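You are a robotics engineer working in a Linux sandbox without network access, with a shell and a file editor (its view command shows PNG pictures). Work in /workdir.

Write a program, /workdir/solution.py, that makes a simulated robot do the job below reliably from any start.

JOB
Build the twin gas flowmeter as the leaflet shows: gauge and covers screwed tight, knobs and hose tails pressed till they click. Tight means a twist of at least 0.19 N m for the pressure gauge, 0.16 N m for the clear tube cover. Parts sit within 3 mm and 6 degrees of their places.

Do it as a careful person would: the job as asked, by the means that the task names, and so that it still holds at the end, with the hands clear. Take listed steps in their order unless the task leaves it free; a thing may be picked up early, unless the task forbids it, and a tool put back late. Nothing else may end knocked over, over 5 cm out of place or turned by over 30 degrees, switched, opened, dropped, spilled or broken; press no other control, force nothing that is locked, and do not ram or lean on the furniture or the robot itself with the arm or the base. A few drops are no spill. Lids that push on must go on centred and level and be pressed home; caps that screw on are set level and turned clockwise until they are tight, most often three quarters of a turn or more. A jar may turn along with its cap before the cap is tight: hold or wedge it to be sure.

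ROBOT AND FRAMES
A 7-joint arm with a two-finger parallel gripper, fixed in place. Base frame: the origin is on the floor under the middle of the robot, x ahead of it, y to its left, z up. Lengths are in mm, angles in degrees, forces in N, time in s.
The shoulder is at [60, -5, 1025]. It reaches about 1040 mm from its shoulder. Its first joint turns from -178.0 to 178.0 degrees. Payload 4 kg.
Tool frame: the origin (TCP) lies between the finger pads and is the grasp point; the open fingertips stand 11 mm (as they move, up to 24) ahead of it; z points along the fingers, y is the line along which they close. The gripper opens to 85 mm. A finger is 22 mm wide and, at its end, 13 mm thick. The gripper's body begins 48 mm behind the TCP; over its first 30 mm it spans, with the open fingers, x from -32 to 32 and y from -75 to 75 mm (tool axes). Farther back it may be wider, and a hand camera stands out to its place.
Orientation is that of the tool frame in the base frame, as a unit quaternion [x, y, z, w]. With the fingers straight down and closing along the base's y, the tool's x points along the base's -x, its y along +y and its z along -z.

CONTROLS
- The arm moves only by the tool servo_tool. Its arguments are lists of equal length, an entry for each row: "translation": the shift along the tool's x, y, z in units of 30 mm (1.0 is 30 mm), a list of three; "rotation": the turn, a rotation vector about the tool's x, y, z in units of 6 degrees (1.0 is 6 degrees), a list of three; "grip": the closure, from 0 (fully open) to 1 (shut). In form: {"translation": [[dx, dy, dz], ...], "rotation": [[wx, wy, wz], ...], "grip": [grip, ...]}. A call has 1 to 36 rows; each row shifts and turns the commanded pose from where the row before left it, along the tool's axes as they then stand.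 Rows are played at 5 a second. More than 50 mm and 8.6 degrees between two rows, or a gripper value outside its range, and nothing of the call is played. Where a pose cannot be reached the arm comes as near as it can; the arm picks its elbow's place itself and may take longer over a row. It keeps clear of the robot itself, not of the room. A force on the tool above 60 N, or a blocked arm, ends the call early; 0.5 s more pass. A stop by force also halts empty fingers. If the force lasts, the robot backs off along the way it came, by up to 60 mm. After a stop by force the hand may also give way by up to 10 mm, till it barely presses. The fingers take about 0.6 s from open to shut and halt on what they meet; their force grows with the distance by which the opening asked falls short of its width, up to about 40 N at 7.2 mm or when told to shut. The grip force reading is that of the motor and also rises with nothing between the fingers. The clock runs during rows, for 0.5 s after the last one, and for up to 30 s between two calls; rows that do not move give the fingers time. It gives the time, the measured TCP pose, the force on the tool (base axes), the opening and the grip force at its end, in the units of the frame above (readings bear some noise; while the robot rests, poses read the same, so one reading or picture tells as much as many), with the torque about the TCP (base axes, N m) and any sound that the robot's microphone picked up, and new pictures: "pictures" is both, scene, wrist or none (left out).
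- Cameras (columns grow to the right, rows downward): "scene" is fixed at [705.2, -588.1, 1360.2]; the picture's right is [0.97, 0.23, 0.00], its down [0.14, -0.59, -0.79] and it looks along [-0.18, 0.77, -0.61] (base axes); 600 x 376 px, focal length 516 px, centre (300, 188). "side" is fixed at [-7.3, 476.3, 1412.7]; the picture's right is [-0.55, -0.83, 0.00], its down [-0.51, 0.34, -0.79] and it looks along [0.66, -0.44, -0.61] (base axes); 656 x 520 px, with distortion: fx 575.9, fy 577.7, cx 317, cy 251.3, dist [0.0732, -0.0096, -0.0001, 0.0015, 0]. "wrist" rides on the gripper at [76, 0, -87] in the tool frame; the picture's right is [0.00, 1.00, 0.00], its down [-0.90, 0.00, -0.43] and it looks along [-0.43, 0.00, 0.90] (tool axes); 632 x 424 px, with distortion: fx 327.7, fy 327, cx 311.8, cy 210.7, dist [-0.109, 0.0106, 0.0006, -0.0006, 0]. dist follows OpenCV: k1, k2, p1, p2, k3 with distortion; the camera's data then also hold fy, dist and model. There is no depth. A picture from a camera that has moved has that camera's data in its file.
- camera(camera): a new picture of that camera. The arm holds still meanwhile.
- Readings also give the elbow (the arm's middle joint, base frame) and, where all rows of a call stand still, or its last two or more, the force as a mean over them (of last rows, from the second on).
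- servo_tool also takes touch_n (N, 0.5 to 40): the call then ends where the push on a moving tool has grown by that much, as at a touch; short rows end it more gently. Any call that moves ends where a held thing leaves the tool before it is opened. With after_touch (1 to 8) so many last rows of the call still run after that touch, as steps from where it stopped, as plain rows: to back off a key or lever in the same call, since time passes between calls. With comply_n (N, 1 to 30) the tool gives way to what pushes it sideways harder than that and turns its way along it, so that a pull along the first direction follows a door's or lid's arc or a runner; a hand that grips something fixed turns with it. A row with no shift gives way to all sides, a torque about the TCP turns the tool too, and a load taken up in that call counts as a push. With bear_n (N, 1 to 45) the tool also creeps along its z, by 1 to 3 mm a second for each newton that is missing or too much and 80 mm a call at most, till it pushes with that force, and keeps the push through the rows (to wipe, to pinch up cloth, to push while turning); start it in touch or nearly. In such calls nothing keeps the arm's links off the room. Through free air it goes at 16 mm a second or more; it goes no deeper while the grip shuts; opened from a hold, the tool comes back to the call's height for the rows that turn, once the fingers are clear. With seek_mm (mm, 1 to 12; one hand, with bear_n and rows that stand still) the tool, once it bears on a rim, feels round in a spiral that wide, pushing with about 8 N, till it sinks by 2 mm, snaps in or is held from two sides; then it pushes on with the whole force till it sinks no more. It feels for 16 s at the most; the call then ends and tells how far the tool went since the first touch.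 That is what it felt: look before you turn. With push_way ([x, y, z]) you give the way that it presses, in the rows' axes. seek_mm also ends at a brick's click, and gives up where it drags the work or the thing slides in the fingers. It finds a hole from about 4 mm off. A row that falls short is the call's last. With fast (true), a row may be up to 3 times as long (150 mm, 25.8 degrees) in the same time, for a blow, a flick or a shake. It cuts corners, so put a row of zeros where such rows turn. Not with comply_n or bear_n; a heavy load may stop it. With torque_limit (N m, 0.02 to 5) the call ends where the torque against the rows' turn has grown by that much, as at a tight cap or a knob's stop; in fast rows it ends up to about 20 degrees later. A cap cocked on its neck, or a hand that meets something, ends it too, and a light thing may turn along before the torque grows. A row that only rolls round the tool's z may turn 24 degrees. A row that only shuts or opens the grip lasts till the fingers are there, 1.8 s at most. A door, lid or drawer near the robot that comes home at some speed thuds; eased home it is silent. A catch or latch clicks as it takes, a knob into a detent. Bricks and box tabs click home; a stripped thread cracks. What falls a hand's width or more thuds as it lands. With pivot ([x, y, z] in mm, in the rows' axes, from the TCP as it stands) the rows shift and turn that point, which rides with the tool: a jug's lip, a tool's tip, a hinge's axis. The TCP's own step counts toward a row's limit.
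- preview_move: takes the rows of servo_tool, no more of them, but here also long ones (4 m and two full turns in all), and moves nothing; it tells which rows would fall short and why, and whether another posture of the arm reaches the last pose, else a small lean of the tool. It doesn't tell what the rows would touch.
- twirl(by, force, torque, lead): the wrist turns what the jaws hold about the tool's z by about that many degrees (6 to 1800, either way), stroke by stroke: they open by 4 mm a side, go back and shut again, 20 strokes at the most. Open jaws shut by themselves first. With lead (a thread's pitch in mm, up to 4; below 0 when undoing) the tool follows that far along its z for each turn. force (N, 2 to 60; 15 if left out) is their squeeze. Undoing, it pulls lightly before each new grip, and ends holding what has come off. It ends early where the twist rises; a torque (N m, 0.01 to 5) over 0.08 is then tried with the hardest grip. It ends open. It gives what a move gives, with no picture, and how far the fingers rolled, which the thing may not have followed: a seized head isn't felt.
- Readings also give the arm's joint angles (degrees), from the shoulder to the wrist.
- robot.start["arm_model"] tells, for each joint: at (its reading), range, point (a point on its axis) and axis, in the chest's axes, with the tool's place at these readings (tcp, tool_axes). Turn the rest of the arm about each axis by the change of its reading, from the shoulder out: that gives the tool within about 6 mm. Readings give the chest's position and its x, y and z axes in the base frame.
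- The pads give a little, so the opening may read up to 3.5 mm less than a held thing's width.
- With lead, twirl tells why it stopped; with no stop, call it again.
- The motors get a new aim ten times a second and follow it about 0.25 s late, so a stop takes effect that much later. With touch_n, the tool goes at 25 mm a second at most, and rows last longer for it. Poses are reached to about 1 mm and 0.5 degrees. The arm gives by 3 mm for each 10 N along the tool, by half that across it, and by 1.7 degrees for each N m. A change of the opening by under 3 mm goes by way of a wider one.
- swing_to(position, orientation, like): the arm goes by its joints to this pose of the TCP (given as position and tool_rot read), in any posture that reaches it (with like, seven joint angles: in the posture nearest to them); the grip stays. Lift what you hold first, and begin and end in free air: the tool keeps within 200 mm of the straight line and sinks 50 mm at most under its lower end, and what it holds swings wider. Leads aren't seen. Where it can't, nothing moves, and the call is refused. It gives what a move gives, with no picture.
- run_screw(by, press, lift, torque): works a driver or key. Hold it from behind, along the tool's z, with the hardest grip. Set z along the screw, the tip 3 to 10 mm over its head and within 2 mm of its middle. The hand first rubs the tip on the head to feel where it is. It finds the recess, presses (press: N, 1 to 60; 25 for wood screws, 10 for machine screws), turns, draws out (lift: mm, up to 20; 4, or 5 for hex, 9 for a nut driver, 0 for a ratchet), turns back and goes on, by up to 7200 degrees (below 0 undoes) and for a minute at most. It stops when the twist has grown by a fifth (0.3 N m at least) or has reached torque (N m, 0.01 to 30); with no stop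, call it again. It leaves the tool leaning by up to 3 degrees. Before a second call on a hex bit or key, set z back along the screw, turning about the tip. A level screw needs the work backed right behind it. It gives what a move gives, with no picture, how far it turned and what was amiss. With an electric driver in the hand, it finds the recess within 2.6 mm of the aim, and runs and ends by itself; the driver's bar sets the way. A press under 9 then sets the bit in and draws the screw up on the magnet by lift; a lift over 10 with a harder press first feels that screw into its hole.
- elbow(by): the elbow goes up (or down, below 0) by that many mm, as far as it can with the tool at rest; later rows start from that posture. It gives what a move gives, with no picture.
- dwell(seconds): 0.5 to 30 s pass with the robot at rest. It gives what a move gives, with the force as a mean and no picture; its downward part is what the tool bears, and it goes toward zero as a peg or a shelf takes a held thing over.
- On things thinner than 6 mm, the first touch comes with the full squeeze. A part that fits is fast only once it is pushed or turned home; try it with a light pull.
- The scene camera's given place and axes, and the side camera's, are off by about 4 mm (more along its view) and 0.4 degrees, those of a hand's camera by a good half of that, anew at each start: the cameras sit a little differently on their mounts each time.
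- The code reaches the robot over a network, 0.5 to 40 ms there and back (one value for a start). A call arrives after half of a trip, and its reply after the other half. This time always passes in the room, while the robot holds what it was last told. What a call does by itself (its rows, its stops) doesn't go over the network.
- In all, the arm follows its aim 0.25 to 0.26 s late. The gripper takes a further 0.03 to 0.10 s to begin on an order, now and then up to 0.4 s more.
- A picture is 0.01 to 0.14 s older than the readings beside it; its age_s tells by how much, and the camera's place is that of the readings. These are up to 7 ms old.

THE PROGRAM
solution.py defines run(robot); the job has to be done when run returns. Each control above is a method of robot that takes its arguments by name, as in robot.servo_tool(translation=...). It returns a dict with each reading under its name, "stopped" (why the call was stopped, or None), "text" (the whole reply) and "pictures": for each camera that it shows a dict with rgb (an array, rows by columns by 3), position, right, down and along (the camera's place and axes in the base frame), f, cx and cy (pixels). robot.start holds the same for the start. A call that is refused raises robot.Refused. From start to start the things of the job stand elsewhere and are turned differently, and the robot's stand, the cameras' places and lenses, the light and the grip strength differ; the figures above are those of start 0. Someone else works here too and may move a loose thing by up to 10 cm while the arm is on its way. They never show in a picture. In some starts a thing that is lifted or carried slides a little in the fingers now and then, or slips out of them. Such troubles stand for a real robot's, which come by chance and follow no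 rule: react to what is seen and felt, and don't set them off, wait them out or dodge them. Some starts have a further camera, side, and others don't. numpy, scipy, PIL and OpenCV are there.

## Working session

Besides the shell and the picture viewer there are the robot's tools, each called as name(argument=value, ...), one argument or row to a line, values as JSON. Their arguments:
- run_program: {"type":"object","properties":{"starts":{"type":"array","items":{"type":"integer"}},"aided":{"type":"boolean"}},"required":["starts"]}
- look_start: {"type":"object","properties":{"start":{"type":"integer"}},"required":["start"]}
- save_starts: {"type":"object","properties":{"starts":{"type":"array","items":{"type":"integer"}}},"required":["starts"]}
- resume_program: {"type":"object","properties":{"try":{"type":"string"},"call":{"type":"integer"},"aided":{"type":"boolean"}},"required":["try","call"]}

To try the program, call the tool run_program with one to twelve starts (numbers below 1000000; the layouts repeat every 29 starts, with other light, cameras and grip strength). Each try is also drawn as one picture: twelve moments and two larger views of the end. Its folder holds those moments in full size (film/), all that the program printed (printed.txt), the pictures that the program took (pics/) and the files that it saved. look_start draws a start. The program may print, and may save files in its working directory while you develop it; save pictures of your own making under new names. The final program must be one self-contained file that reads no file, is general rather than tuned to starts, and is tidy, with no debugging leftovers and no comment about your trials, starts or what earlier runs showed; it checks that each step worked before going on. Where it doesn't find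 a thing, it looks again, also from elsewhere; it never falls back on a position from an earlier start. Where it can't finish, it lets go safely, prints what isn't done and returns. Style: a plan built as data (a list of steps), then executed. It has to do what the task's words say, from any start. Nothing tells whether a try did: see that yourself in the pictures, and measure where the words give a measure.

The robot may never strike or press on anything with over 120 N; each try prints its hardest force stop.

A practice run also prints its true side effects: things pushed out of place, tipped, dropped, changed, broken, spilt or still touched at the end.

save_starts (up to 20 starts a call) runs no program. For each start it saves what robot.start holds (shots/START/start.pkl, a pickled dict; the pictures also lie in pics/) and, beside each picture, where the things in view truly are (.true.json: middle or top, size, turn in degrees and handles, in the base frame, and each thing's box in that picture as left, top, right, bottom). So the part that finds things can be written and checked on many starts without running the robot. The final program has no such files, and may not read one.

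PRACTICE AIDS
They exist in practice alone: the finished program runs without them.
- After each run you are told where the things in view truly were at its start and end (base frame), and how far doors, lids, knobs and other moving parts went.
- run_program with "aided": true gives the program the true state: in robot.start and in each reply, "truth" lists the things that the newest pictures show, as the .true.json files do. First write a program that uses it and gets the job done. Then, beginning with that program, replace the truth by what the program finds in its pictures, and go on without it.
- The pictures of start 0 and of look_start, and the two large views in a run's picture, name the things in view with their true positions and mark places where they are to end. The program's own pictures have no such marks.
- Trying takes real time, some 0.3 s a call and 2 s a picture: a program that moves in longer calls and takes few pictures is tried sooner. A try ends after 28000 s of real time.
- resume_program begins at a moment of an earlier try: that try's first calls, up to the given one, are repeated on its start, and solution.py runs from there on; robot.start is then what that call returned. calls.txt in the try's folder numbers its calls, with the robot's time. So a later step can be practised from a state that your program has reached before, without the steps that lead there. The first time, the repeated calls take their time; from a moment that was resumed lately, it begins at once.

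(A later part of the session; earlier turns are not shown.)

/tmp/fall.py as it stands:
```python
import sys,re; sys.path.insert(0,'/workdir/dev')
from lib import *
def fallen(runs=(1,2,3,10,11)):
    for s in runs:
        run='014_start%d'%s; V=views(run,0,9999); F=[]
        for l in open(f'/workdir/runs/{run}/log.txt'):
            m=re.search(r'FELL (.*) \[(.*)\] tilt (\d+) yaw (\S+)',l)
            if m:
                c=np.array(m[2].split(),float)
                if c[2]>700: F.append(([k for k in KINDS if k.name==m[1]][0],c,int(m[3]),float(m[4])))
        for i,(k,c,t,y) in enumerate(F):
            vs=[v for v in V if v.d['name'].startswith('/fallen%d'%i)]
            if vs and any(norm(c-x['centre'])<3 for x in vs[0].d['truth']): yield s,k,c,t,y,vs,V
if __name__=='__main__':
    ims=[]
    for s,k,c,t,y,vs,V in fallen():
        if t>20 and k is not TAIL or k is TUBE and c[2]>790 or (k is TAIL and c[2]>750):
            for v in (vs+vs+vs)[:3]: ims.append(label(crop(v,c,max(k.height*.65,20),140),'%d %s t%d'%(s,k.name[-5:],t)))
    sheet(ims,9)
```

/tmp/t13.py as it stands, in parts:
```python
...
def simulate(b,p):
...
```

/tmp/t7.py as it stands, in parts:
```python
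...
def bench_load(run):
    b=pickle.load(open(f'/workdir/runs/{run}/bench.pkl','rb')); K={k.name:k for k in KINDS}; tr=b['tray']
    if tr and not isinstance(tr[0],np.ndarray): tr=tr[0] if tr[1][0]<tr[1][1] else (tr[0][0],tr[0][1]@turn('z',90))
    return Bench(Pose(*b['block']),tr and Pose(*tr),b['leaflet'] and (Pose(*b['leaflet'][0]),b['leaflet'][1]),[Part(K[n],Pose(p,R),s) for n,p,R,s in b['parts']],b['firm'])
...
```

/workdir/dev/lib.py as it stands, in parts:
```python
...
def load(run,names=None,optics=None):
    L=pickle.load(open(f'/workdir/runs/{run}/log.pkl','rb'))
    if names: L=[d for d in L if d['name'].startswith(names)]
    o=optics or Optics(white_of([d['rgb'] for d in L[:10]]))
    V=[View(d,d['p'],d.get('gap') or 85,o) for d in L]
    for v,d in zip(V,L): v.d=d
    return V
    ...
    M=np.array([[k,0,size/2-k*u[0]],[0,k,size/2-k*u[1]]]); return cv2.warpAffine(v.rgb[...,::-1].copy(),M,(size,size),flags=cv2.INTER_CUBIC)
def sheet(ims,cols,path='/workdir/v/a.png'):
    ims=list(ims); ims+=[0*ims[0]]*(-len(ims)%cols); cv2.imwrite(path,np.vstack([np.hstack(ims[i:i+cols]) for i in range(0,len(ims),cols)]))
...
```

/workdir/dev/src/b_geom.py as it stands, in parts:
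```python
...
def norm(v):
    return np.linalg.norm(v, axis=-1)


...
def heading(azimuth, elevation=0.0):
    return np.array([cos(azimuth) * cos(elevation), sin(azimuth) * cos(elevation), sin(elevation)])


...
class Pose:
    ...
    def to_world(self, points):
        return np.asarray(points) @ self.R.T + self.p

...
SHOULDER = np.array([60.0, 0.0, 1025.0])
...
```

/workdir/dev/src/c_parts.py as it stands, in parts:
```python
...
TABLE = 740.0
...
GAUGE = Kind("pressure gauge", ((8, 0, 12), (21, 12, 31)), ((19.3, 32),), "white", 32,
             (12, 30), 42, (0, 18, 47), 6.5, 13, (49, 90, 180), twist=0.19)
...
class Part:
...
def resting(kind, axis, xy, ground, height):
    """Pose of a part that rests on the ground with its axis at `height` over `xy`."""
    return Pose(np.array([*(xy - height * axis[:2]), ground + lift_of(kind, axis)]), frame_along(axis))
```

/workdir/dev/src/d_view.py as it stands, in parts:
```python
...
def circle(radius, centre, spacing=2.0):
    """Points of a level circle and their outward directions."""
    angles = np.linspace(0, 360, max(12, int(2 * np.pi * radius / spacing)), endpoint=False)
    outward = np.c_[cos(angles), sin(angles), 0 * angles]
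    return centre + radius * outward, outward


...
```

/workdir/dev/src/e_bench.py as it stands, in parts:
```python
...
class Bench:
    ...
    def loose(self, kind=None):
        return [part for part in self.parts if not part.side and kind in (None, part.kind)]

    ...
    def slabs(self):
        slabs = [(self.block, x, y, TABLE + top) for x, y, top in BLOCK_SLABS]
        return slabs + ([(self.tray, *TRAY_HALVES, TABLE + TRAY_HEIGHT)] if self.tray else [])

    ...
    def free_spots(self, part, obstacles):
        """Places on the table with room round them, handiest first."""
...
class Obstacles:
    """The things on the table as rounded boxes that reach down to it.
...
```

```bash
cd /workdir/dev; cat src/h_eye* src/i_job*
```

```text
# ---------------------------------------------------------------- looking round

SURVEY = [(560, azimuth, 90, 15) for azimuth in range(-6, 80, 14)] + [(700, azimuth, 0, 30) for azimuth in (48, 28, 8)]
WIDER_SURVEY = ([(760, azimuth, 0, 30) for azimuth in range(-20, 90, 18)]
                + [(480, azimuth, -90, 15) for azimuth in range(90, -30, -20)])


def survey_pose(radius, azimuth, side, tilt):
    R = attitude(azimuth + side, tilt)
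    return Pose(lifted((SHOULDER + radius * heading(azimuth))[:2], TABLE + 430) - R @ CAMERA_AT, R)


class Lookout:
    """Keeps the bench up to date with the hand camera."""

    def __init__(self, arm, bench):
        self.arm, self.bench = arm, bench
        self.first_views = []

    def sweep(self, stations):
        """Pictures from high above."""
        arm, views = self.arm, []
        for pose in (survey_pose(*station) for station in stations):
            if views:
                arm.follow(between(arm.pose, pose) + [pose])
                arm.straighten()
            else:
                arm.rise()
                arm.opening = FULL_GAP
                arm.swing(pose)
            views.append(arm.look())
        return views

    def look_at(self, target, wish, distance=165, subject=(), **wishes):
        obstacles = Obstacles(self.bench, also=subject, floor=self.bench.safe_level())
        pose = viewpoint(target, wish, distance, obstacles, Obstacles(self.bench, subject, target), **wishes)
        self.arm.travel(pose, obstacles, FULL_GAP)
        return self.arm.look()

    def two_looks(self, part, target, wish, distance, slant=0.0):
        first = self.look_at(target, wish, distance, [part], slant=slant)
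        return [first, self.look_at(target, first.tool.R, distance, [part], slant=slant, unlike=first)]

    def survey(self):
        """Finds the block, the tray, the leaflet and the parts, and learns the camera's mount on the block."""
        bench, views = self.bench, []
        bench.parts = []
        for stations in (SURVEY, WIDER_SURVEY):
            views += self.sweep(stations)
            self.arm.optics.white = white_of([view.rgb for view in views[:7]])
            bench.block, bench.leaflet = find_block(views), find_leaflet(views)
            if bench.block and bench.leaflet:
                break
        if not bench.block:
            raise Setback("the block is not in sight")
        self.first_views = views[:len(SURVEY)]
        self.calibrate(views)
        views += self.views_of_block()
        self.calibrate(views)
        bench.tray = find_tray(views)
        self.find_missing(views, trusting=True)
        bench.note_table()

    def views_of_block(self):
        middle = self.bench.block.to_world([0, 0, 40])
        radial = bearing(middle - SHOULDER)
        wishes = ((100, 10, 200), (50, 10, 240), (0, 0, 200), (0, 45, 210), (-50, 10, 240), (-100, 10, 200))
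        return [self.look_at(middle, attitude(radial + side, tilt), distance) for side, tilt, distance in wishes]

    def calibrate(self, views):
        bench = self.bench
        bench.block = adjust(views, block_outline, bench.block, (5, 5, 0, 0, 0, 3, 2, 2, 2, 0.3, 0.3, 0.3),
                             windows=(16, 8, 4, 3, 2, 1.5, 1.5))
        if agreement(views, block_outline, bench.block)[0] < 0.5:
            raise Setback("the block does not match its pictures")

    def take_stock(self):
        """Sees whether everything is still where it was, and forgets the parts that are not; gives its views."""
        bench, views = self.bench, self.sweep(SURVEY)
        for view, earlier in zip(views, self.first_views):
            view.compare(earlier)
        bench.tray = find_tray(views) or bench.tray
        bench.parts = [part for part in bench.parts if part.side or still_there(views, part)]
        block = find_block(views)
        if block and norm(block.to_world(np.eye(3) * 100) - bench.block.to_world(np.eye(3) * 100)).max() > 6:
            bench.move_block(block)
            bench.move_block(adjust(self.views_of_block(), block_outline, block, (5, 5, 0, 0, 0, 3),
                                    windows=(8, 4, 3, 2, 1.5, 1.5)))
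        for side in (-1, 1):
            for part in filter(None, (bench.fitted(kind, side) for kind in (COVER, STOPPER, FLOAT, TUBE))):
                if part.kind is COVER or self.inspect(part.kind, side):
                    break
                bench.parts.remove(part)
        return views

    def find_missing(self, views, trusting=False):
        """Accounts for every part, looking closer and from elsewhere as needed; the tall ones come first."""
        bench = self.bench
        for attempt in range(2):
            if attempt and bench.missing():
                views = self.sweep(WIDER_SURVEY)
            for fallen in (False, True):
                for kind in sorted(bench.missing(), key=lambda kind: -kind.height):
                    self.search(views, kind, fallen, trusting and not fallen and kind is not STOPPER)
        if bench.missing():
            raise Setback("not in sight: " + ", ".join(kind.name for kind in bench.missing()))

    def search(self, views, kind, fallen, trusting):
        """Goes through the likeliest places of a kind of part until all of that kind are found."""
        bench, studied = self.bench, []
        for guess, score in sorted(bench.candidates(views, kind, fallen), key=lambda fit: -fit[1]):
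            if kind not in bench.missing() or len(studied) == 4 or score < (LIKELY if fallen else 2 * LIKELY):
                break
            if bench.has_room_for(guess) and all(norm(guess.middle - place) > 8 for place in studied):
                studied.append(guess.middle)
                part = guess if trusting and score > SURE else self.study(guess)
                if part and bench.has_room_for(part):
                    bench.parts.append(part)

    def study(self, guess):
        """Tells from two sides how a part rests near a guessed place; None if it is not there."""
        kind, middle = guess.kind, guess.middle
        views = self.two_looks(guess, middle, attitude(bearing(middle - SHOULDER), 15), 160 + kind.height / 2)
        fits = self.bench.recognise(views, kind, middle[:2], kind.height / 2, 8 + kind.height / 10, True)
        leaning = [settle(views, part, loose=True) for part, _ in fits[:3] if part.level]
        part, score = max(fits + [(part, merit(views, part) - 0.06) for part in leaning], key=lambda fit: fit[1])
        return part if score > convincing(kind) else None

    def sight(self, part, wish):
        """Takes a close look at a loose part just before it is taken."""
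        views = [self.look_at(part.at(part.kind.mark), wish, subject=[part])]
        found = settle(views, Part(part.kind, best_match(views, outline_of(part), [part.pose], 4)[0]))
        if merit(views, found) < 0.8 * convincing(part.kind):
            self.bench.parts.remove(part)
            raise Setback(f"the {part.kind.name} is no longer where it was")
        part.pose = found.pose

    def inspect(self, kind, side):
        """Looks at a seat from two sides; gives the part that is on it, as it stands, or None."""
        home = Part(kind, Pose(self.bench.seat(kind, side), np.eye(3)))
        reach = 0 if kind is FLOAT else kind.travel
        views = self.two_looks(Part(kind, home.pose.raised(reach)), home.at(kind.mark), self.arm.pose.R, 165, 35)
        if kind is FLOAT:
            return home if holds_float(views, home.pose.p) else None
        outline, rises = part_outline(kind), np.arange(-2, reach + 2, 0.5)[:, None] * UP
        guess = home.pose.shifted(rises[agreement(views, outline, home.pose, rises).argmax()])
        part = Part(kind, adjust(views, outline, guess, (1, 1, 3, 1, 1, 0), home.middle))
        present = agreement(views, outline, part.pose)[0] > 0.25 and colour_of(views, part) > 0.04
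        return part if present else None


# ---------------------------------------------------------------- the work

PITCH = 1.5
ATTEMPTS = 5            # at any one step
TURNINGS = (((0,), False), ((90, -90), False), ((0, 90, -90, 180), True))       # slants to reach; snug grips too
FEELING = [radius * heading(azimuth) for radius, step in ((0, 360), (1.2, 60), (2.4, 45), (0, 360))
           for azimuth in range(0, 360, step)]


class Job:
    """The handling of the parts."""

    def __init__(self, robot):
        self.arm, self.bench = Arm(robot), Bench()
        self.lookout = Lookout(self.arm, self.bench)

    def has_done(self, step):
        return bool(self.bench.fitted(step.kind, step.side) if step.kind else self.bench.firm)

    def survey(self, *_):
        self.lookout.survey()

    # -- taking and putting down

    def take(self, part, plan):
        """Looks at a part, plans with `plan` how to move it, and closes the fingers on it; None if there is no way."""
        arm, kind, transfer = self.arm, part.kind, plan()
        if transfer:
            self.lookout.sight(part, transfer.pick.R)
            transfer = plan()
        if not transfer:
            return None
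        arm.travel(transfer.pick.raised(35), Obstacles(self.bench), transfer.opening)
        self.bench.parts.remove(part)
        arm.glide(np.zeros(3), transfer.pick.p, (15, 6, 2, 0), 5)
        if arm.pose.p[2] > transfer.pick.p[2] + 2.5:
            raise Setback(f"the fingers met something beside the {kind.name}")
        arm.set_fingers(0)
        if not -4.5 < arm.gap - transfer.width < 3:
            arm.set_fingers(transfer.opening)
            raise Setback(f"the fingers did not close on the {kind.name}")
        arm.held, arm.width = part.gripped(arm.pose), transfer.width
        return transfer

    def carry(self, goal):
        self.arm.lift(8 + SLIDE + self.arm.held.kind.sunk, 6)
        self.arm.travel(goal, Obstacles(self.bench))

    def let_go(self, play=RELEASE_PLAY):
        """Opens the fingers and takes them off the part; gives the part as it was left."""
        arm = self.arm
        part, arm.held = arm.held.carried(arm.pose), None
        arm.set_fingers(arm.width + play)
        arm.lift(30, 8)
        return part

    def put_down(self, place):
        self.carry(place.raised(12 + SLIDE))
        self.arm.glide(np.zeros(3), place.p, (5, -6), 2)
        return self.let_go(WIDE_PLAY)

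    def nudge(self, part, start, end, shift):
        """Slides a part along with the shut fingers; gives it as it is then expected to be."""
        arm = self.arm
        arm.travel(start.raised(35), Obstacles(self.bench), 1.0)
        self.bench.parts.remove(part)
        if arm.glide(np.zeros(3), start.p, (15, 6, 2, 0), 4):
            arm.move(end, 3, touch_n=2.5)
        arm.move(arm.pose.shifted(-4 * unit(shift)), 4)
        arm.lift(30, 8)
        return Part(part.kind, part.pose.shifted(shift))

    def find_again(self, part):
        found = self.lookout.study(part)
        if not found:
            raise Setback(f"the {part.kind.name} did not stay where it was put")
        self.bench.parts.append(found)
        return found

    def turn_over(self, part, make_room=True):
        """Brings a part a step nearer to standing upright in the open."""
        bench = self.bench
        for slants, snug in TURNINGS:
            transfer = self.take(part, lambda: plan_turning(bench, part, slants, snug))
            if transfer:
                return self.find_again(self.put_down(transfer.place))
        others = [other for other in bench.loose() if other is not part and norm(other.middle - part.middle) < 130]
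        others = sorted(others, key=lambda other: norm((other.middle - part.middle)[:2]) - other.kind.height / 2)[:3]
        if make_room and others and plan_turning(bench, part, *TURNINGS[-1], without=others):
            self.turn_over(others[0], make_room=False)
            return part
        push = plan_nudge(bench, part)
        if not push:
            raise Setback(f"the {part.kind.name} cannot be reached")
        return self.find_again(self.nudge(part, *push))

    def bring(self, kind, side):
        """Takes a loose part of a kind, standing it up first if need be, and holds it over or on its seat."""
        bench = self.bench
        part = max(bench.loose(kind), key=lambda p: p.upright * 500 + norm(p.pose.p - bench.seat(kind, -side))
                   - norm(p.pose.p - bench.seat(kind, side)))
        for _ in range(7):
            transfer = self.take(part, lambda: plan_fitting(bench, part, side)) if part.upright else None
            if transfer:
                if not bench.is_at_seat(part, side):
                    self.carry(self.presenting(bench.seat(kind, side) + approach_height(kind) * UP, transfer.place))
                return transfer
            part = self.turn_over(part)
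        raise Setback(f"the {kind.name} cannot be brought to the block")

    def presenting(self, foot, like):
        """The pose, turned like another, that has the held part upright with its foot at `foot`."""
        held = self.arm.held
        return holding(foot, azimuth_of(like.R), lean_of(held.axis), held.pose.p)

    # -- fitting

    def lower(self, mouth, rim, touch):
        """Brings the held part's foot down to just over the height `rim`; False if it meets something."""
        arm = self.arm
        heights = np.r_[np.arange(arm.foot[2] - rim - 25, 14, -25), 9, 6, 3.5, 1.5]
        return arm.glide(arm.held.pose.p, lifted(mouth[:2], rim), heights[heights < arm.foot[2] - rim], touch)

    def press(self, level, force):
        """Pushes the held part's foot down towards a height, with about this force at the most."""
        return self.arm.lift(level - self.arm.foot[2], 2, touch_n=force)

    def enter(self, mouth, depth, forces):
        """Pushes the held part into its seat by up to `depth`, feeling round if it lands on the rim."""
        arm, kind, rim = self.arm, self.arm.held.kind, mouth[2]
        arm.clicked = False
        for offset in FEELING:
            if self.lower(mouth + offset, rim, forces[0]):
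                self.press(mouth[2] - depth, forces[0])
            for force in forces[1:]:
                self.press(mouth[2] - depth, force)
            if kind.clicks and not arm.clicked and arm.foot[2] < rim - 4.5:
                self.press(mouth[2] - depth, 1.5 * forces[-1])
            if arm.clicked if kind.clicks else arm.foot[2] < rim - 3:
                return
            rim = max(rim, arm.foot[2])
            if not arm.lift(min(depth, 13), 2, touch_n=5):
                self.press(mouth[2] - depth, forces[-1])
                return
        raise Setback(f"the {kind.name} does not go in")

    def confirm(self, kind, side):
        """Lets go, looks whether the part sits in its place, and notes it as fitted."""
        self.let_go()
        seat, part = self.bench.seat(kind, side), self.lookout.inspect(kind, side)
        if not part or norm((part.pose.p - seat)[:2]) > 3 or part.pose.p[2] > seat[2] + 2.5 or slant_of(part.axis) > 6:
            raise Setback(f"the {kind.name} does not sit in its place")
        self.bench.parts.append(Part(kind, Pose(seat, np.eye(3)), side))

    def push_in(self, kind, side):
        """Presses a part into or onto its seat."""
        self.bring(kind, side)
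        self.enter(self.bench.mouth(kind, side), kind.travel + 10, (4, 11))
        self.confirm(kind, side)

    def drop_in(self, kind, side):
        """Sets a float into the mouth of its tube and lets it slide down."""
        self.bring(kind, side)
        self.enter(self.bench.mouth(kind, side), kind.pad_floor - 1.5, (2.5,))
        self.confirm(kind, side)

    def screw_on(self, kind, side):
        """Sets a part on its thread and turns it clockwise, stroke by stroke, until it is tight."""
        arm, mouth = self.arm, self.bench.mouth(kind, side)
        transfer = self.bring(kind, side)
        if self.lower(mouth, mouth[2], 3) and self.press(mouth[2] - kind.travel - 3, 3):
            raise Setback(f"the {kind.name} meets no thread")
        if arm.foot[2] > mouth[2] + SLIDE + 2:
            raise Setback(f"the {kind.name} has landed on something")
        low, high = transfer.sweep
        start = self.presenting(lifted(mouth[:2], arm.foot[2]), transfer.place)
        left = kind.travel + min(0.0, arm.foot[2] - mouth[2])

        def angle():
            return wrapped(azimuth_of(arm.pose.R) - azimuth_of(start.R) - (low + high) / 2) + (low + high) / 2

        turned = 0.0
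        while turned < 360 * (kind.travel / PITCH + 3):
            began = angle()
            tight = self.stroke(mouth, began - low)
            turned += began - angle()
            if tight:
                return self.confirm(kind, side)
            arm.set_fingers(kind.width + RELEASE_PLAY + 2)
            level = start.raised(-min(PITCH * turned / 360, left))
            back = [level.turned(a, mouth) for a in np.linspace(angle(), high, 2 + int((high - angle()) / 7.5))]
            arm.follow(back)
            arm.move(back[-1])
            arm.set_fingers(0)
        raise Setback(f"the {kind.name} does not get tight")

    def stroke(self, centre, span):
        """Turns the held part clockwise by up to `span`, bearing on it lightly; tells whether it is tight."""
        arm = self.arm
        arm.lift(-1.5, 2)
        swept = np.linspace(0, span, 2 + int(abs(span) / 7))[1:]
        free = arm.follow([arm.pose.turned(-a, centre).raised(-PITCH * a / 360) for a in swept], torque_limit=0.12)
        return not free and self.tighten(centre)

    def tighten(self, centre):
        """Creeps on clockwise; tells whether the torque has stayed well above what counts as tight."""
        arm, twist, firm = self.arm, self.arm.held.kind.twist, 0
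        for _ in range(16):
            arm.move(arm.pose.turned(-1.5, centre), rest=2)
            torque = arm.torque[2] + np.cross(arm.pose.p - centre, arm.force)[2] / 1000
            firm = firm + 1 if torque > twist + 0.08 else 0
            if firm >= 3 or torque > 2.6 * twist:
                return True
        return False

    # -- after a setback

    def empty_hand(self):
        """Puts down what the hand holds, or leaves it where it is fast, and lifts the hand clear."""
        arm = self.arm
        if arm.held and not arm.lift(15, 3, touch_n=5):
            self.let_go()
        if arm.held:
            tilts = sorted((wrapped(lean_of(arm.held.axis) - slant) for slant in (0, 90, -90, 180)),
                           key=lambda tilt: abs(tilt - lean_of(arm.pose.R[2])))
            obstacles = Obstacles(self.bench)
            spots = self.bench.free_spots(arm.held.carried(arm.pose), obstacles)
            place = plan_set_down(arm.held, arm.width, tilts[0], spots, obstacles)[1]
            if not place:
                raise Setback(f"there is no room to put the {arm.held.kind.name} down")
            self.put_down(place)
        arm.rise()

    def recover(self, plan):
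        """Gets back to knowing where everything is; a part that has ended up on its seat is taken on from there."""
        bench = self.bench
        self.empty_hand()
        if not bench.firm:
            return
        views = self.lookout.take_stock()
        step = next(step for step in plan if not self.has_done(step))
        part = step.kind in bench.missing() and self.lookout.inspect(step.kind, step.side)
        if part:
            bench.parts.append(Part(part.kind, Pose(part.pose.p, np.eye(3)), step.side if part.kind is FLOAT else 0))
        self.lookout.find_missing(views)


@dataclass(frozen=True)
class Step:
    words: str
    action: callable
    kind: Kind = None
    side: int = 1


PLAN = [Step("find the block and the parts", Job.survey),
        Step("screw the pressure gauge tight", Job.screw_on, GAUGE)] + [
    Step(words.format(which), action, kind, side)
    for words, action, kind in (("press the {} valve knob till it clicks", Job.push_in, KNOB),
                                ("press the {} hose tail till it clicks", Job.push_in, TAIL),
                                ("seat the {} seal cup", Job.push_in, CUP),
                                ("stand the {} scale tube in its cup", Job.push_in, TUBE),
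                                ("drop the {} float into its tube", Job.drop_in, FLOAT),
                                ("put the stopper on the {} tube", Job.push_in, STOPPER),
                                ("screw the {} tube cover tight", Job.screw_on, COVER))
    for which, side in (("left", -1), ("right", 1))]


def run(robot):
    job, setbacks, upset = Job(robot), Counter(), False
    while (due := [step for step in PLAN if not job.has_done(step)]) and setbacks[due[0]] < ATTEMPTS:
        step = due[0]
        try:
            if upset:
                job.recover(PLAN)
            else:
                step.action(job, step.kind, step.side)
            upset = False
        except (Setback, robot.Refused) as setback:
            print(f"{step.words}: {setback}")
            setbacks[step] += 1
            upset = True
    for _ in range(2):
        with suppress(Setback, robot.Refused):
            job.empty_hand()
            break
    print("Not done: " + "; ".join(step.words for step in due) if due else "The flowmeter is built.")
```

```bash
cd /workdir/dev; cat build.sh hook.py lg ed.py drop_hook.py; cat /tmp/t13.py
```

```text
#!/bin/bash
cd /workdir/dev; cat src/*.py > ../solution.py; [ "$1" = final ] || cat hook.py >> ../solution.py; [ -n "$2" ] && echo "$2" >> ../solution.py; python -m py_compile ../solution.py; rm -rf ../__pycache__
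# ---- dev hook
import pickle as _pk, time as _tm, traceback as _tb
np.set_printoptions(suppress=True,linewidth=220,precision=2)
_LOG=[]; _S=dict(truth=[],tag='',depth=0,f=open('log.txt','w'),t=0,n=0)
_NAMES={'rubber seal cup':CUP,'scale tube':TUBE,'red float':FLOAT,'white tube stopper':STOPPER,'pressure gauge':GAUGE,'clear tube cover':COVER,'green valve knob':KNOB,'brass hose tail':TAIL}
def _say(*a): print('%6.0f #%d'%(_S['t'],_S['n']),' '*_S['depth'],*a,file=_S['f'],flush=True)
def _ser(p): return (p.kind.name,p.pose.p,p.pose.R,p.side)
def _true(kind,mid):
    C=[t for t in _S['truth'] if _NAMES.get(t['name']) is kind]
    if not C: return ''
    t=min(C,key=lambda t:norm(mid-t['centre'])); return 'err%s t%s'%((mid-t['centre']).round(1),t['tilt'])
def _fmt(x):
    if isinstance(x,Part): return '<%s %s s%.0f %s>'%(x.kind.name.split()[-1],x.middle.round(),slant_of(x.axis),_true(x.kind,x.middle))
    if isinstance(x,Kind): return x.name.split()[-1]
    if isinstance(x,Pose): return 'P%s az%.0f t%.0f'%(x.p.round(),azimuth_of(x.R),lean_of(x.R[2]))
    if isinstance(x,Transfer): return 'T(%s > %s w%.0f+%.0f %s)'%(_fmt(x.pick),_fmt(x.place),x.width,x.opening-x.width,np.array(x.sweep) if any(x.sweep) else '')
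    if isinstance(x,(tuple,list)): return '.' if x and isinstance(x[0],(View,Step,tuple)) else '['+' '.join(_fmt(y) for y in x[:6])+']'
    if isinstance(x,(np.ndarray,float)): return str(np.round(x,2)) if np.size(x)<8 else '..'
    if isinstance(x,(int,str,bool,np.bool_)) or x is None: return str(x)
    return '.'
def _wrap(owner,name,after=None):
    f=owner[name] if isinstance(owner,dict) else getattr(owner,name)
    def g(*a,**k):
        old=_S['tag']; _S['tag']=old+'/'+name; _S['depth']+=1; t=_tm.process_time()
        if name in('study','sight'): _S['m']=[]
        try:
            r=f(*a,**k); _say(name,' '.join(s for s in map(_fmt,a) if s!='.'),'=>',_fmt(r),after(*a) if after else '','(%.0fs)'%(_tm.process_time()-t)); return r
        except Setback as e:
            if not hasattr(e,'told'): e.told=1; _say(_S['tag'],'SETBACK',e)
            raise
        finally: _S['tag']=old; _S['depth']-=1
    if isinstance(owner,dict): owner[name]=g
    else: setattr(owner,name,g)
    return g
_merit=merit
def merit(v,p): m=_merit(v,p); _S.setdefault('m',[]).append(m); return m
class _Spy:
    def __init__(s,r): s.r=r; s.start=r.start; s.Refused=r.Refused
    def __getattr__(s,n):
        def f(**k):
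            j=_S['job']; a=j.arm
            try: o=getattr(s.r,n)(**k)
            except s.Refused as e: _say('  . REFUSED',n,str(e)[:90]); raise
            _S['n']+=1; _S['t']=o.get('t',_S['t'])
            if n=='camera':
                T=o.get('truth') or []; _S['truth']=T['things'] if isinstance(T,dict) else T
                d=dict(o['pictures']['wrist']); d.update(p=a.pose.p,R=a.pose.R,gap=a.gap,truth=_S['truth'],name=_S['tag'],mount=a.optics.mount.copy(),n=_S['n'],
                    held=a.held and _ser(a.held),parts=[_ser(p) for p in j.bench.parts],block=j.bench.block and (j.bench.block.p,j.bench.block.R)); _LOG.append(d)
            elif n!='servo_tool' or o['stopped'] or o.get('heard') or any(w in _S['tag'] for w in('enter','tighten','put_down','nudge')) or _S['tag'].endswith(('screw_on','stroke','take')):
                P=Pose(np.array(o['position']),Rotation.from_quat(o['tool_rot']).as_matrix())
                _say('  .',n[:5],'foot' if a.held else 'tcp',(P.to_world(a.held.pose.p) if a.held else P.p).round(1),'az%.0f'%azimuth_of(P.R),'F',o['contact_force'],'Tz',o['ft_torque'][2],'gap',o['finger_gap'],'q',np.array(o['joint angles'])[[2,4,5,6]].astype(int),o.get('heard') or '',(o['stopped'] or '')[:70])
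            return o
        return f
_init=Job.__init__
def _i(s,r): _S['job']=s; _init(s,r)
Job.__init__=_i
def _cal(j,*a):
    T=[t for d in _LOG for t in d['truth'] if t['name']=='gas block']; b=j.bench.block
    return 'mount %s'%j.arm.optics.mount+(' err %s'%(b.p+4.5*b.R[:,1]-T[0]['centre'])[:2] if T else '')
_mm=lambda *a:'m%.2f'%max(_S['m'])
_after=dict(calibrate=_cal,take_stock=lambda j,*a:'missing %s'%[k.name for k in j.bench.missing()],enter=lambda j,m,*a:'foot-mouth %s'%(j.arm.foot-m),study=_mm,sight=_mm)
_new={}
for _c in (Job,Lookout):
  for _n in [n for n,f in vars(_c).items() if callable(f) and n[0]!='_' and n not in('presenting','look_at','two_looks','has_done','press','lower','let_go','sweep')]: _f=getattr(_c,_n); _new[_f]=_wrap(_c,_n,_after.get(_n))
for _n in ('plan_turning',): _wrap(globals(),_n)
PLAN=[Step(s.words,_new[s.action],s.kind,s.side) for s in PLAN]
_run=run
def run(robot):
    try: _run(_Spy(robot))
    except Exception: print(_tb.format_exc()[-900:]); _say(_tb.format_exc())
    finally: _pk.dump(_LOG,open('log.pkl','wb'))
_sv=PLAN[0].action
def _sv2(j,*a):
    try: _sv(j,*a)
    finally:
        b=j.bench; t=lambda P:P and (P.p,P.R)
        _pk.dump(dict(block=t(b.block),tray=t(b.tray),leaflet=b.leaflet and (t(b.leaflet[0]),b.leaflet[1]),parts=[_ser(p) for p in b.parts],firm=b.firm),open('bench.pkl','wb'))
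PLAN[0]=Step(PLAN[0].words,_sv2)
#!/bin/bash
# lg RUN [grep pattern]
sed 's/stopped in row/STOP/; s/: the force.*//; s/: the torque.*/ TQ/; s/  */ /g; s/\. servo //; s/\[ /[/g; s/ \]/]/g; s/ => None//; s/ (0s)//; s/\[\. \. \. \. \. \.\]//; s/ax\[-\?0\. -\?0\. 1\.\] //g' /workdir/runs/$1/log.txt | grep -E "${2:-.}" | cut -c1-${3:-170}
import glob
def path(k): return glob.glob(f'/workdir/dev/src/{k}_*.py')[0]
def sub(k,a,b):
    p=path(k); s=open(p).read(); assert s.count(a)==1,(p,a,s.count(a)); open(p,'w').write(s.replace(a,b))
def cut(k,a,b,new=''):
    """replace from the start of a up to the start of b"""
    p=path(k); s=open(p).read(); assert s.count(a)==1,(p,a,s.count(a)); i=s.index(a); j=s.index(b,i+1) if b else len(s); old=s[i:j]; open(p,'w').write(s[:i]+new+s[j:]); return old
def _drops(j,*a):
    arm,b=j.arm,j.bench; rng=np.random.default_rng(int(b.block.p[0]*10)); P=[p for p in b.parts if p.upright and p.kind is not FLOAT]
    P=[P[i] for i in rng.permutation(len(P))][:_ND]; seen=[]
    for part in P:
        try:
            if part not in b.parts: continue
            tr=j.take(part,lambda:plan_fitting(b,part,1))
            if not tr: continue
            goal=j.presenting(b.seat(part.kind,1)+approach_height(part.kind)*UP,tr.place)
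            first,last=route(arm.pose,goal,Obstacles(b),np.vstack([j.load_points(),hand_points(round(arm.gap))]))
            arm.move(first); W=between(arm.pose,last); k=int(rng.uniform(0,.75)*len(W))
            if k: arm.follow(W[:k])
            arm.opening=60 if part.kind.width>30 else 40; h=j.foot(); j.held=None
            arm.follow(W[k:k+2]); arm.follow([arm.pose]*8); arm.look(); _say('DROP',part.kind.name,h.round())
            arm.move(arm.pose.raised(40)); 
        except Setback as e: j.held=None; arm.rise()
    _S['tag']='/after'; V=j.sweep(SURVEY); T={(t['name'],tuple(np.round(np.array(t['centre'])/4))):t for d in _LOG[-len(V):] for t in d['truth'] if t['name'] in _NAMES}
    F=[]
    for t in T.values():
        c=np.array(t['centre']); k=_NAMES[t['name']]
        if not any(p.kind is k and norm(p.middle-c)<5 for p in b.parts+F):
            _say('FELL',k.name,c,'tilt',t['tilt'],'yaw',t['yaw'],'ground',b.ground(c[:2]))
            if c[2]>700:
                r=k.radius if t['tilt']<20 or t['tilt']>160 else max(k.radius,k.height/2); F.append(Part(k,Pose(c-k.height/2*UP,np.eye(3))))
    b.parts+=F
    for p in F:
        try:
            _S['tag']='/fallen%d'%F.index(p); wish=attitude(bearing(p.middle-SHOULDER),15)
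            v=j.look_at(p.middle,wish,subject=p,distance=175+p.kind.height/2); j.look_at(p.middle,wish,subject=p,unlike=v.tool,distance=175+p.kind.height/2); j.look_at(p.middle,attitude(bearing(p.middle-SHOULDER)+90,0),subject=p,distance=175+p.kind.height/2)
        except Setback as e: arm.rise()
_ND=8
PLAN=[PLAN[0],Step('drops',_drops)]
from t7 import *
K={k.name:k for k in KINDS}
def f(x): return 'az%.0f t%.0f'%(wrapped(azimuth_of(x.R)-bearing(x.p-SHOULDER)),lean_of(x.R[2]))
def simulate(b,p):
    o=[]
    for n in range(6):
        if p.upright and (plan_fitting(b,p,1) or plan_fitting(b,p,-1)): return ' '.join(o+['OK'])
        for i,(sl,snug) in enumerate(TURNINGS):
            tr=plan_turning(b,p,sl,snug)
            if tr: break
        else:
            others=sorted([q for q in b.loose() if q is not p and norm(q.middle-p.middle)<130],key=lambda q:norm((q.middle-p.middle)[:2])-q.kind.height/2)[:3]
            if others and plan_turning(b,p,*TURNINGS[-1],without=others): b.parts.remove(others[0]); o.append('room'); continue
            push=plan_nudge(b,p)
            if not push: return ' '.join(o+['FAIL ways=%d'%len(list(ways_out(b,p)))])
            o.append('[nudge %s %.0f]'%(f(push[0]),norm(push[2]))); p.pose=p.pose.shifted(push[2]); continue
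        q=p.gripped(tr.pick).carried(tr.place); p.pose=resting(p.kind,q.axis,q.middle[:2],TABLE,p.kind.height/2)
        o.append('[%d %s>%s w%.0f+%.0f s%.0f%s]'%(i,f(tr.pick),f(tr.place),tr.width,tr.opening-tr.width,slant_of(q.axis),' drop%.1f'%(q.bottom-TABLE) if q.bottom>TABLE+.3 else ''))
    return ' '.join(o+['LOOP'])
if __name__=='__main__':
  for s,n,c,p,R in pickle.load(open('/tmp/fallen.pkl','rb'))[int(sys.argv[1])::2]:
    b=bench_load('014_start%d'%s); part=Part(K[n],Pose(p,R)); t0=time.time()
    if s==3 or part.upright: continue
    b.parts=[q for q in b.parts if q.kind is not part.kind and norm((q.middle-part.middle)[:2])>q.kind.radius+part.kind.radius]+[part]
    print(s,n[-5:],'%.0f'%slant_of(part.axis),'room %.0f'%Obstacles(b,[part]).clearance(part.surface(),False),simulate(b,part),'%.0fs'%(time.time()-t0),flush=True)
```

```bash
cd /workdir/dev; ./build.sh dev; cat /tmp/t7.py; cat > /tmp/t15.py <<'E'
from t13 import *
rng=np.random.default_rng(3); runs=['013_start4','013_start5','013_start7','013_start9','013_start18','013_start25','012_start0']
for run in runs:
  for slant in (180,49):
    b=bench_load(run); k=GAUGE
    b.parts.remove(b.loose(k)[0]); ob=Obstacles(b)
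    sp=b.free_spots(Part(k,Pose(b.block.p,np.eye(3))),ob); c=sp[rng.integers(min(60,len(sp)))]
    part=Part(k,resting(k,heading(rng.uniform(0,360),90-slant),c[:2],TABLE,k.height/2)); b.parts.append(part); t0=time.time()
    print(run[9:],slant,'r%.0f'%norm((part.middle-SHOULDER)[:2]),simulate(b,part),'%.0fs'%(time.time()-t0),flush=True)
E
cd /tmp; timeout 550 python t15.py
```

```text
from fall import *
def bench_load(run):
    b=pickle.load(open(f'/workdir/runs/{run}/bench.pkl','rb')); K={k.name:k for k in KINDS}; tr=b['tray']
    if tr and not isinstance(tr[0],np.ndarray): tr=tr[0] if tr[1][0]<tr[1][1] else (tr[0][0],tr[0][1]@turn('z',90))
    return Bench(Pose(*b['block']),tr and Pose(*tr),b['leaflet'] and (Pose(*b['leaflet'][0]),b['leaflet'][1]),[Part(K[n],Pose(p,R),s) for n,p,R,s in b['parts']],b['firm'])
def study(b,vs,k,xy):
    fits=b.recognise(vs,k,xy,k.height/2,8+k.height/10,True)
    free=[settle(vs,p,True) for p,_ in fits[:3] if p.level]
    return fits,[(p,merit(vs,p)) for p in free]
if __name__=='__main__':
  rng=np.random.default_rng(0); R=[]
  for s,k,c,t,y,vs,V in fallen():
    b=bench_load('014_start%d'%s); t0=time.time()
    if s==3: b.tray=find_tray([v for v in V if v.d['name'].startswith('/after')])
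    fits,free=study(b,vs[:2],k,c[:2]+rng.uniform(-4,4,2))
    f=lambda p,m:'%3.0f/%4.0f %.2f s%+.1f e%.1f'%(slant_of(p.axis),bearing(p.axis),m,sense_of(vs[:2],p),norm(p.middle-c))
    oth=[x for x in fits if x[0].axis@fits[0][0].axis<.9][:1]
    print('%2d %s t%3d'%(s,k.name[-5:],t),'|',f(*fits[0]),'|',*[f(*x) for x in oth],'| free',*[f(*x) for x in sorted(free,key=lambda x:-x[1])[:1]],'%.0fs'%(time.time()-t0),flush=True)
    R.append((s,k.name,c,max(fits[:1]+[(p,m-.06) for p,m in free],key=lambda x:x[1])[0].pose))
  pickle.dump([(s,n,c,P.p,P.R) for s,n,c,P in R],open('/tmp/fallen.pkl','wb'))
4 180 r776 [1 az-41 t55>az104 t-35 w42+13 s90] [0 az-74 t-30>az91 t60 w42+13 s0] OK 20s
4 49 r665 [0 az-87 t-15>az-60 t34 w42+13 s0] OK 5s
5 180 r752 [1 az-20 t50>az149 t-40 w42+13 s90] [0 az-29 t-30>az76 t60 w42+13 s0] OK 7s
5 49 r496 [0 az154 t-35>az60 t14 w42+13 s0] OK 4s
7 180 r809 [1 az140 t-40>az91 t50 w42+13 s90] [0 az89 t-40>az-91 t50 w42+13 s0] OK 7s
7 49 r795 [0 az63 t45>az135 t-4 w42+13 s0] OK 3s
9 180 r612 [1 az-119 t-40>az61 t50 w42+13 s90] [0 az59 t-30>az61 t60 w42+13 s0] OK 6s
9 49 r619 [0 az-11 t10>az-89 t-39 w42+13 s0] OK 3s
18 180 r809 [2 az0 t25>az30 t25 w42+13 s180] [2 az20 t20>az-15 t20 w42+13 s180] [2 az20 t20>az-15 t20 w42+13 s180] [2 az20 t20>az-15 t20 w42+13 s180] [2 az20 t20>az15 t20 w42+13 s180] [2 az20 t20>az-15 t20 w42+13 s180] LOOP 243s
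18 49 r809 [nudge az43 t30 30] [0 az65 t50>az30 t1 w42+13 s0] OK 8s
25 180 r833 [1 az160 t-35>az76 t55 w42+13 s90] [0 az74 t-30>az76 t60 w42+13 s0] OK 5s
25 49 r771 [0 az27 t20>az90 t-29 w42+13 s0] OK 4s
0 180 r764 [1 az-61 t60>az89 t-30 w42+13 s90] [0 az-89 t-30>az-76 t60 w42+13 s0] OK 14s
0 49 r729 [0 az-24 t10>az-76 t59 w42+13 s0] OK 4s
```

```bash
cd /workdir; ls; ls shots | head -40; python - <<'E'
import json,glob
d=json.load(open(glob.glob('/workdir/shots/18/pics/*scene*.true.json')[0]))
T=d['things'] if isinstance(d,dict) else d
for t in T: print({k:v for k,v in t.items() if k!='box'})
E
ls shots/18/pics runs/015_start18 runs/015_start18/pics | head -30
```

```text
dev
pics
runs
shots
solution.py
start0
v
0
1
10
11
12
13
14
15
16
17
18
19
2
20
21
22
23
24
25
26
27
28
3
4
5
6
7
8
9
{'name': 'gas block', 'centre': [746.0, 115.0, 768.0], 'size': [220.0, 129.0, 56.0], 'yaw': 8.0, 'tilt': 0, 'foot_top_z': [740.0, 796.0]}
{'name': 'rubber seal cup', 'centre': [612.0, 365.0, 769.0], 'size': [23.0, 23.0, 19.0], 'yaw': -37.0, 'tilt': 0, 'foot_top_z': [760.0, 779.0]}
{'name': 'scale tube', 'centre': [622.0, 413.0, 784.0], 'size': [16.0, 16.0, 80.0], 'yaw': -45.0, 'tilt': 0, 'foot_top_z': [744.0, 824.0]}
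{'name': 'red float', 'centre': [390.0, 289.0, 749.0], 'size': [10.0, 10.0, 18.0], 'yaw': 166.0, 'tilt': 0, 'foot_top_z': [740.0, 758.0]}
{'name': 'white tube stopper', 'centre': [475.0, 447.0, 750.0], 'size': [21.0, 21.0, 20.0], 'yaw': 150.0, 'tilt': 0, 'foot_top_z': [740.0, 760.0]}
{'name': 'rubber seal cup', 'centre': [626.0, 260.0, 769.0], 'size': [23.0, 23.0, 19.0], 'yaw': 95.0, 'tilt': 0, 'foot_top_z': [760.0, 779.0]}
{'name': 'scale tube', 'centre': [667.0, 368.0, 784.0], 'size': [16.0, 16.0, 80.0], 'yaw': -45.0, 'tilt': 0, 'foot_top_z': [744.0, 824.0]}
{'name': 'red float', 'centre': [409.0, 273.0, 749.0], 'size': [10.0, 10.0, 18.0], 'yaw': -49.0, 'tilt': 0, 'foot_top_z': [740.0, 758.0]}
{'name': 'white tube stopper', 'centre': [378.0, 248.0, 750.0], 'size': [21.0, 21.0, 20.0], 'yaw': 31.0, 'tilt': 0, 'foot_top_z': [740.0, 760.0]}
{'name': 'pressure gauge', 'centre': [513.0, 258.0, 776.0], 'size': [42.0, 42.0, 32.0], 'yaw': -45.0, 'tilt': 0, 'foot_top_z': [760.0, 792.0]}
{'name': 'clear tube cover', 'centre': [560.0, 327.0, 811.0], 'size': [39.0, 39.0, 103.0], 'yaw': 26.0, 'tilt': 0, 'foot_top_z': [760.0, 863.0]}
{'name': 'green valve knob', 'centre': [588.0, 195.0, 769.0], 'size': [22.0, 22.0, 18.0], 'yaw': 173.0, 'tilt': 0, 'foot_top_z': [760.0, 778.0]}
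{'name': 'brass hose tail', 'centre': [635.0, 514.0, 760.0], 'size': [15.0, 17.0, 41.0], 'yaw': -174.0, 'tilt': 0, 'foot_top_z': [740.0, 781.0]}
{'name': 'clear tube cover', 'centre': [713.0, 318.0, 811.0], 'size': [39.0, 39.0, 103.0], 'yaw': -45.0, 'tilt': 0, 'foot_top_z': [760.0, 863.0]}
{'name': 'green valve knob', 'centre': [640.0, 335.0, 769.0], 'size': [22.0, 22.0, 18.0], 'yaw': 63.0, 'tilt': 0, 'foot_top_z': [760.0, 778.0]}
{'name': 'brass hose tail', 'centre': [517.0, 498.0, 760.0], 'size': [15.0, 17.0, 41.0], 'yaw': -66.0, 'tilt': 0, 'foot_top_z': [740.0, 781.0]}
runs/015_start18:
bench.pkl
calls.txt
film
film.png
log.pkl
log.txt
pics
printed.txt
solution.py

runs/015_start18/pics:
000_scene.json
000_scene.png
000_side.json
000_side.png
000_wrist.json
000_wrist.png
008_wrist.json
008_wrist.png
010_wrist.json
010_wrist.png
012_wrist.json
012_wrist.png
015_wrist.json
015_wrist.png
017_wrist.json
017_wrist.png
019_wrist.json
019_wrist.png
```

```bash
cd /tmp; cat > t16.py <<'E'
from t13 import *
import pickle
runs=['015_start4','015_start5','015_start7','015_start9','015_start18','015_start25','012_start0']
ims=[]
for run in runs:
    b=bench_load(run); im=np.full((400,400,3),255,np.uint8); P=lambda p:(int(200-(p[1]-230)/3),int(399-(p[0])/3))
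    ob=Obstacles(b)
    for s in b.free_spots(b.loose(GAUGE)[0],ob): cv2.circle(im,P(s),2,(0,200,0),-1)
    for pose,x,y,_ in b.slabs(): cv2.polylines(im,[np.array([P(pose.to_world([x*a,y*c,0])) for a,c in((1,1),(1,-1),(-1,-1),(-1,1))])],True,(0,0,0))
    for p in b.parts: cv2.circle(im,P(p.middle),int(p.kind.radius/3),(0,0,255))
    for p in b.firm: cv2.circle(im,P(p),2,(255,0,0),-1)
    cv2.circle(im,P(SHOULDER),200,(200,200,200)); cv2.putText(im,run,(5,15),0,.5,(0,0,0)); ims.append(im)
ims.append(ims[0]*0)
cv2.imwrite('/workdir/v/a.png',np.vstack([np.hstack(ims[:4]),np.hstack(ims[4:])]))
E
python t16.py
```

```text
(no output)
```

View /workdir/v/a.png

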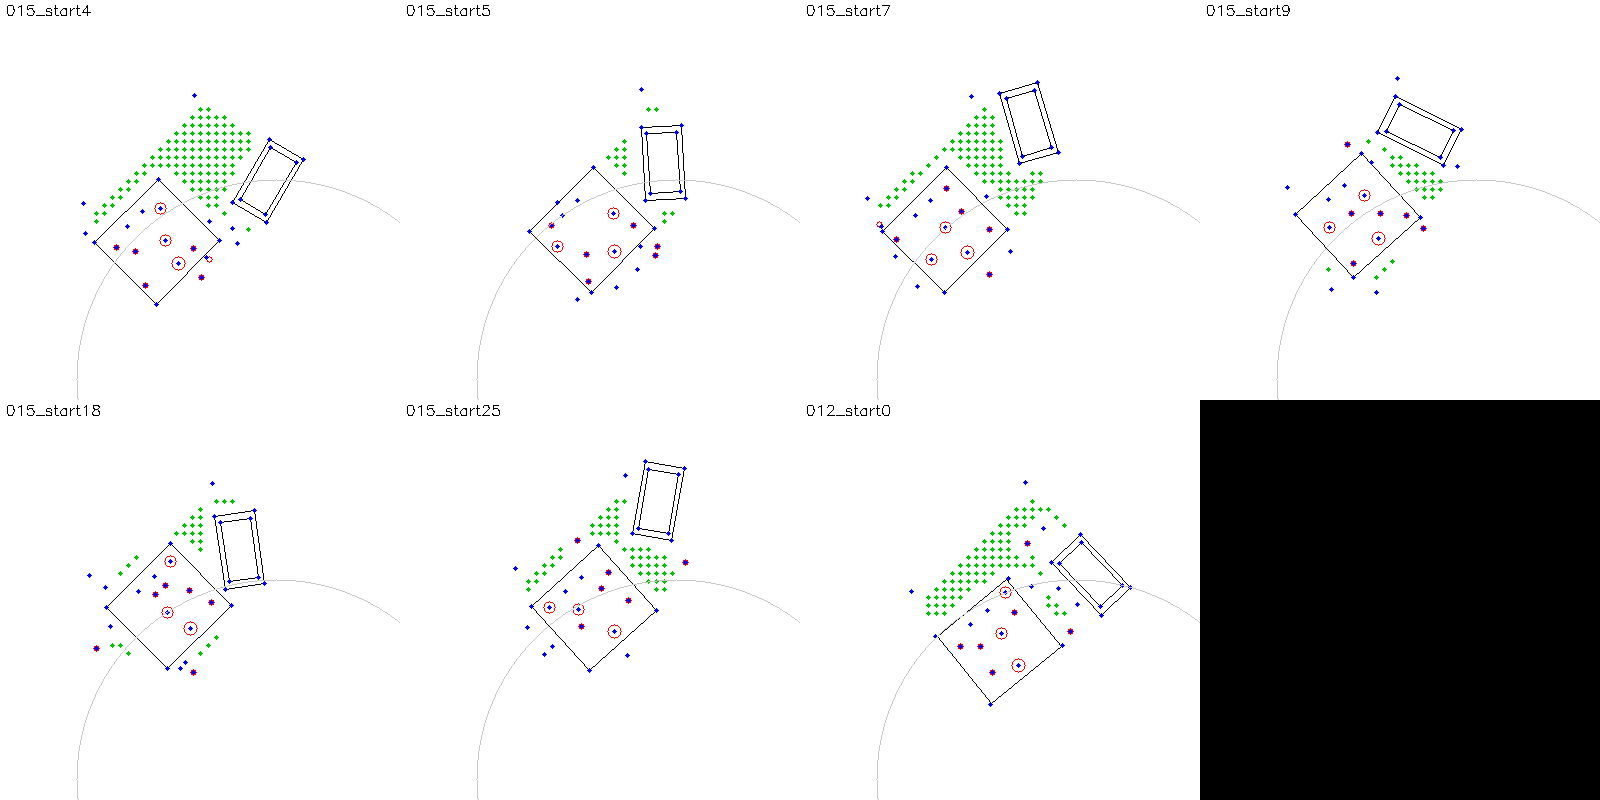

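View /workdir/shots/18/pics/000_scene.png

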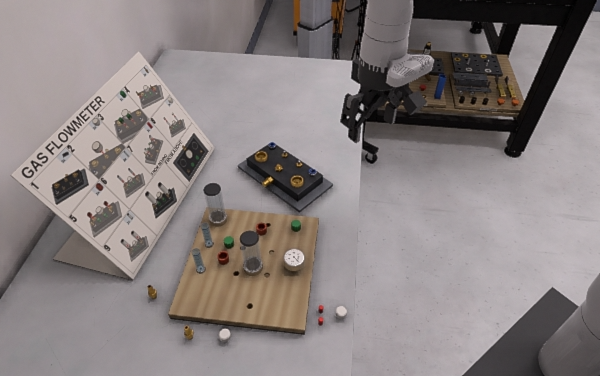

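```bash
cd /tmp; cat > t17.py <<'E'
import pickle,numpy as np,cv2
ims=[]
X,Y=np.meshgrid(np.arange(1300,-100,-6.),np.arange(1000,-500,-6.),indexing='ij'); G=np.stack([X,Y,X*0+740],-1)
for s in range(29):
    d=pickle.load(open(f'/workdir/shots/{s}/start.pkl','rb'))['pictures']; out=np.zeros(X.shape+(3,),np.uint8)
    for n in ('side','scene'):
        if n not in d: continue
        c=d[n]; L=(G-np.array(c['position']))@np.array([c['right'],c['down'],c['along']]).T
        u=L[...,0]/L[...,2]*c['f']+c['cx']; v=L[...,1]/L[...,2]*c['f']+c['cy']
        im=cv2.remap(c['rgb'],u.astype('f'),v.astype('f'),1); m=(im.sum(2)>0)&(L[...,2]>0); out[m]=im[m]
    out=np.ascontiguousarray(out[...,::-1]); cv2.circle(out,(167,207),100,(0,0,255)); cv2.putText(out,str(s),(5,15),0,.5,(0,255,255)); ims.append(out)
ims.append(ims[0]*0)
cv2.imwrite('/workdir/v/a.png',np.vstack([np.hstack(ims[i:i+6]) for i in range(0,30,6)]))
E
python t17.py
```

```text
(no output)
```

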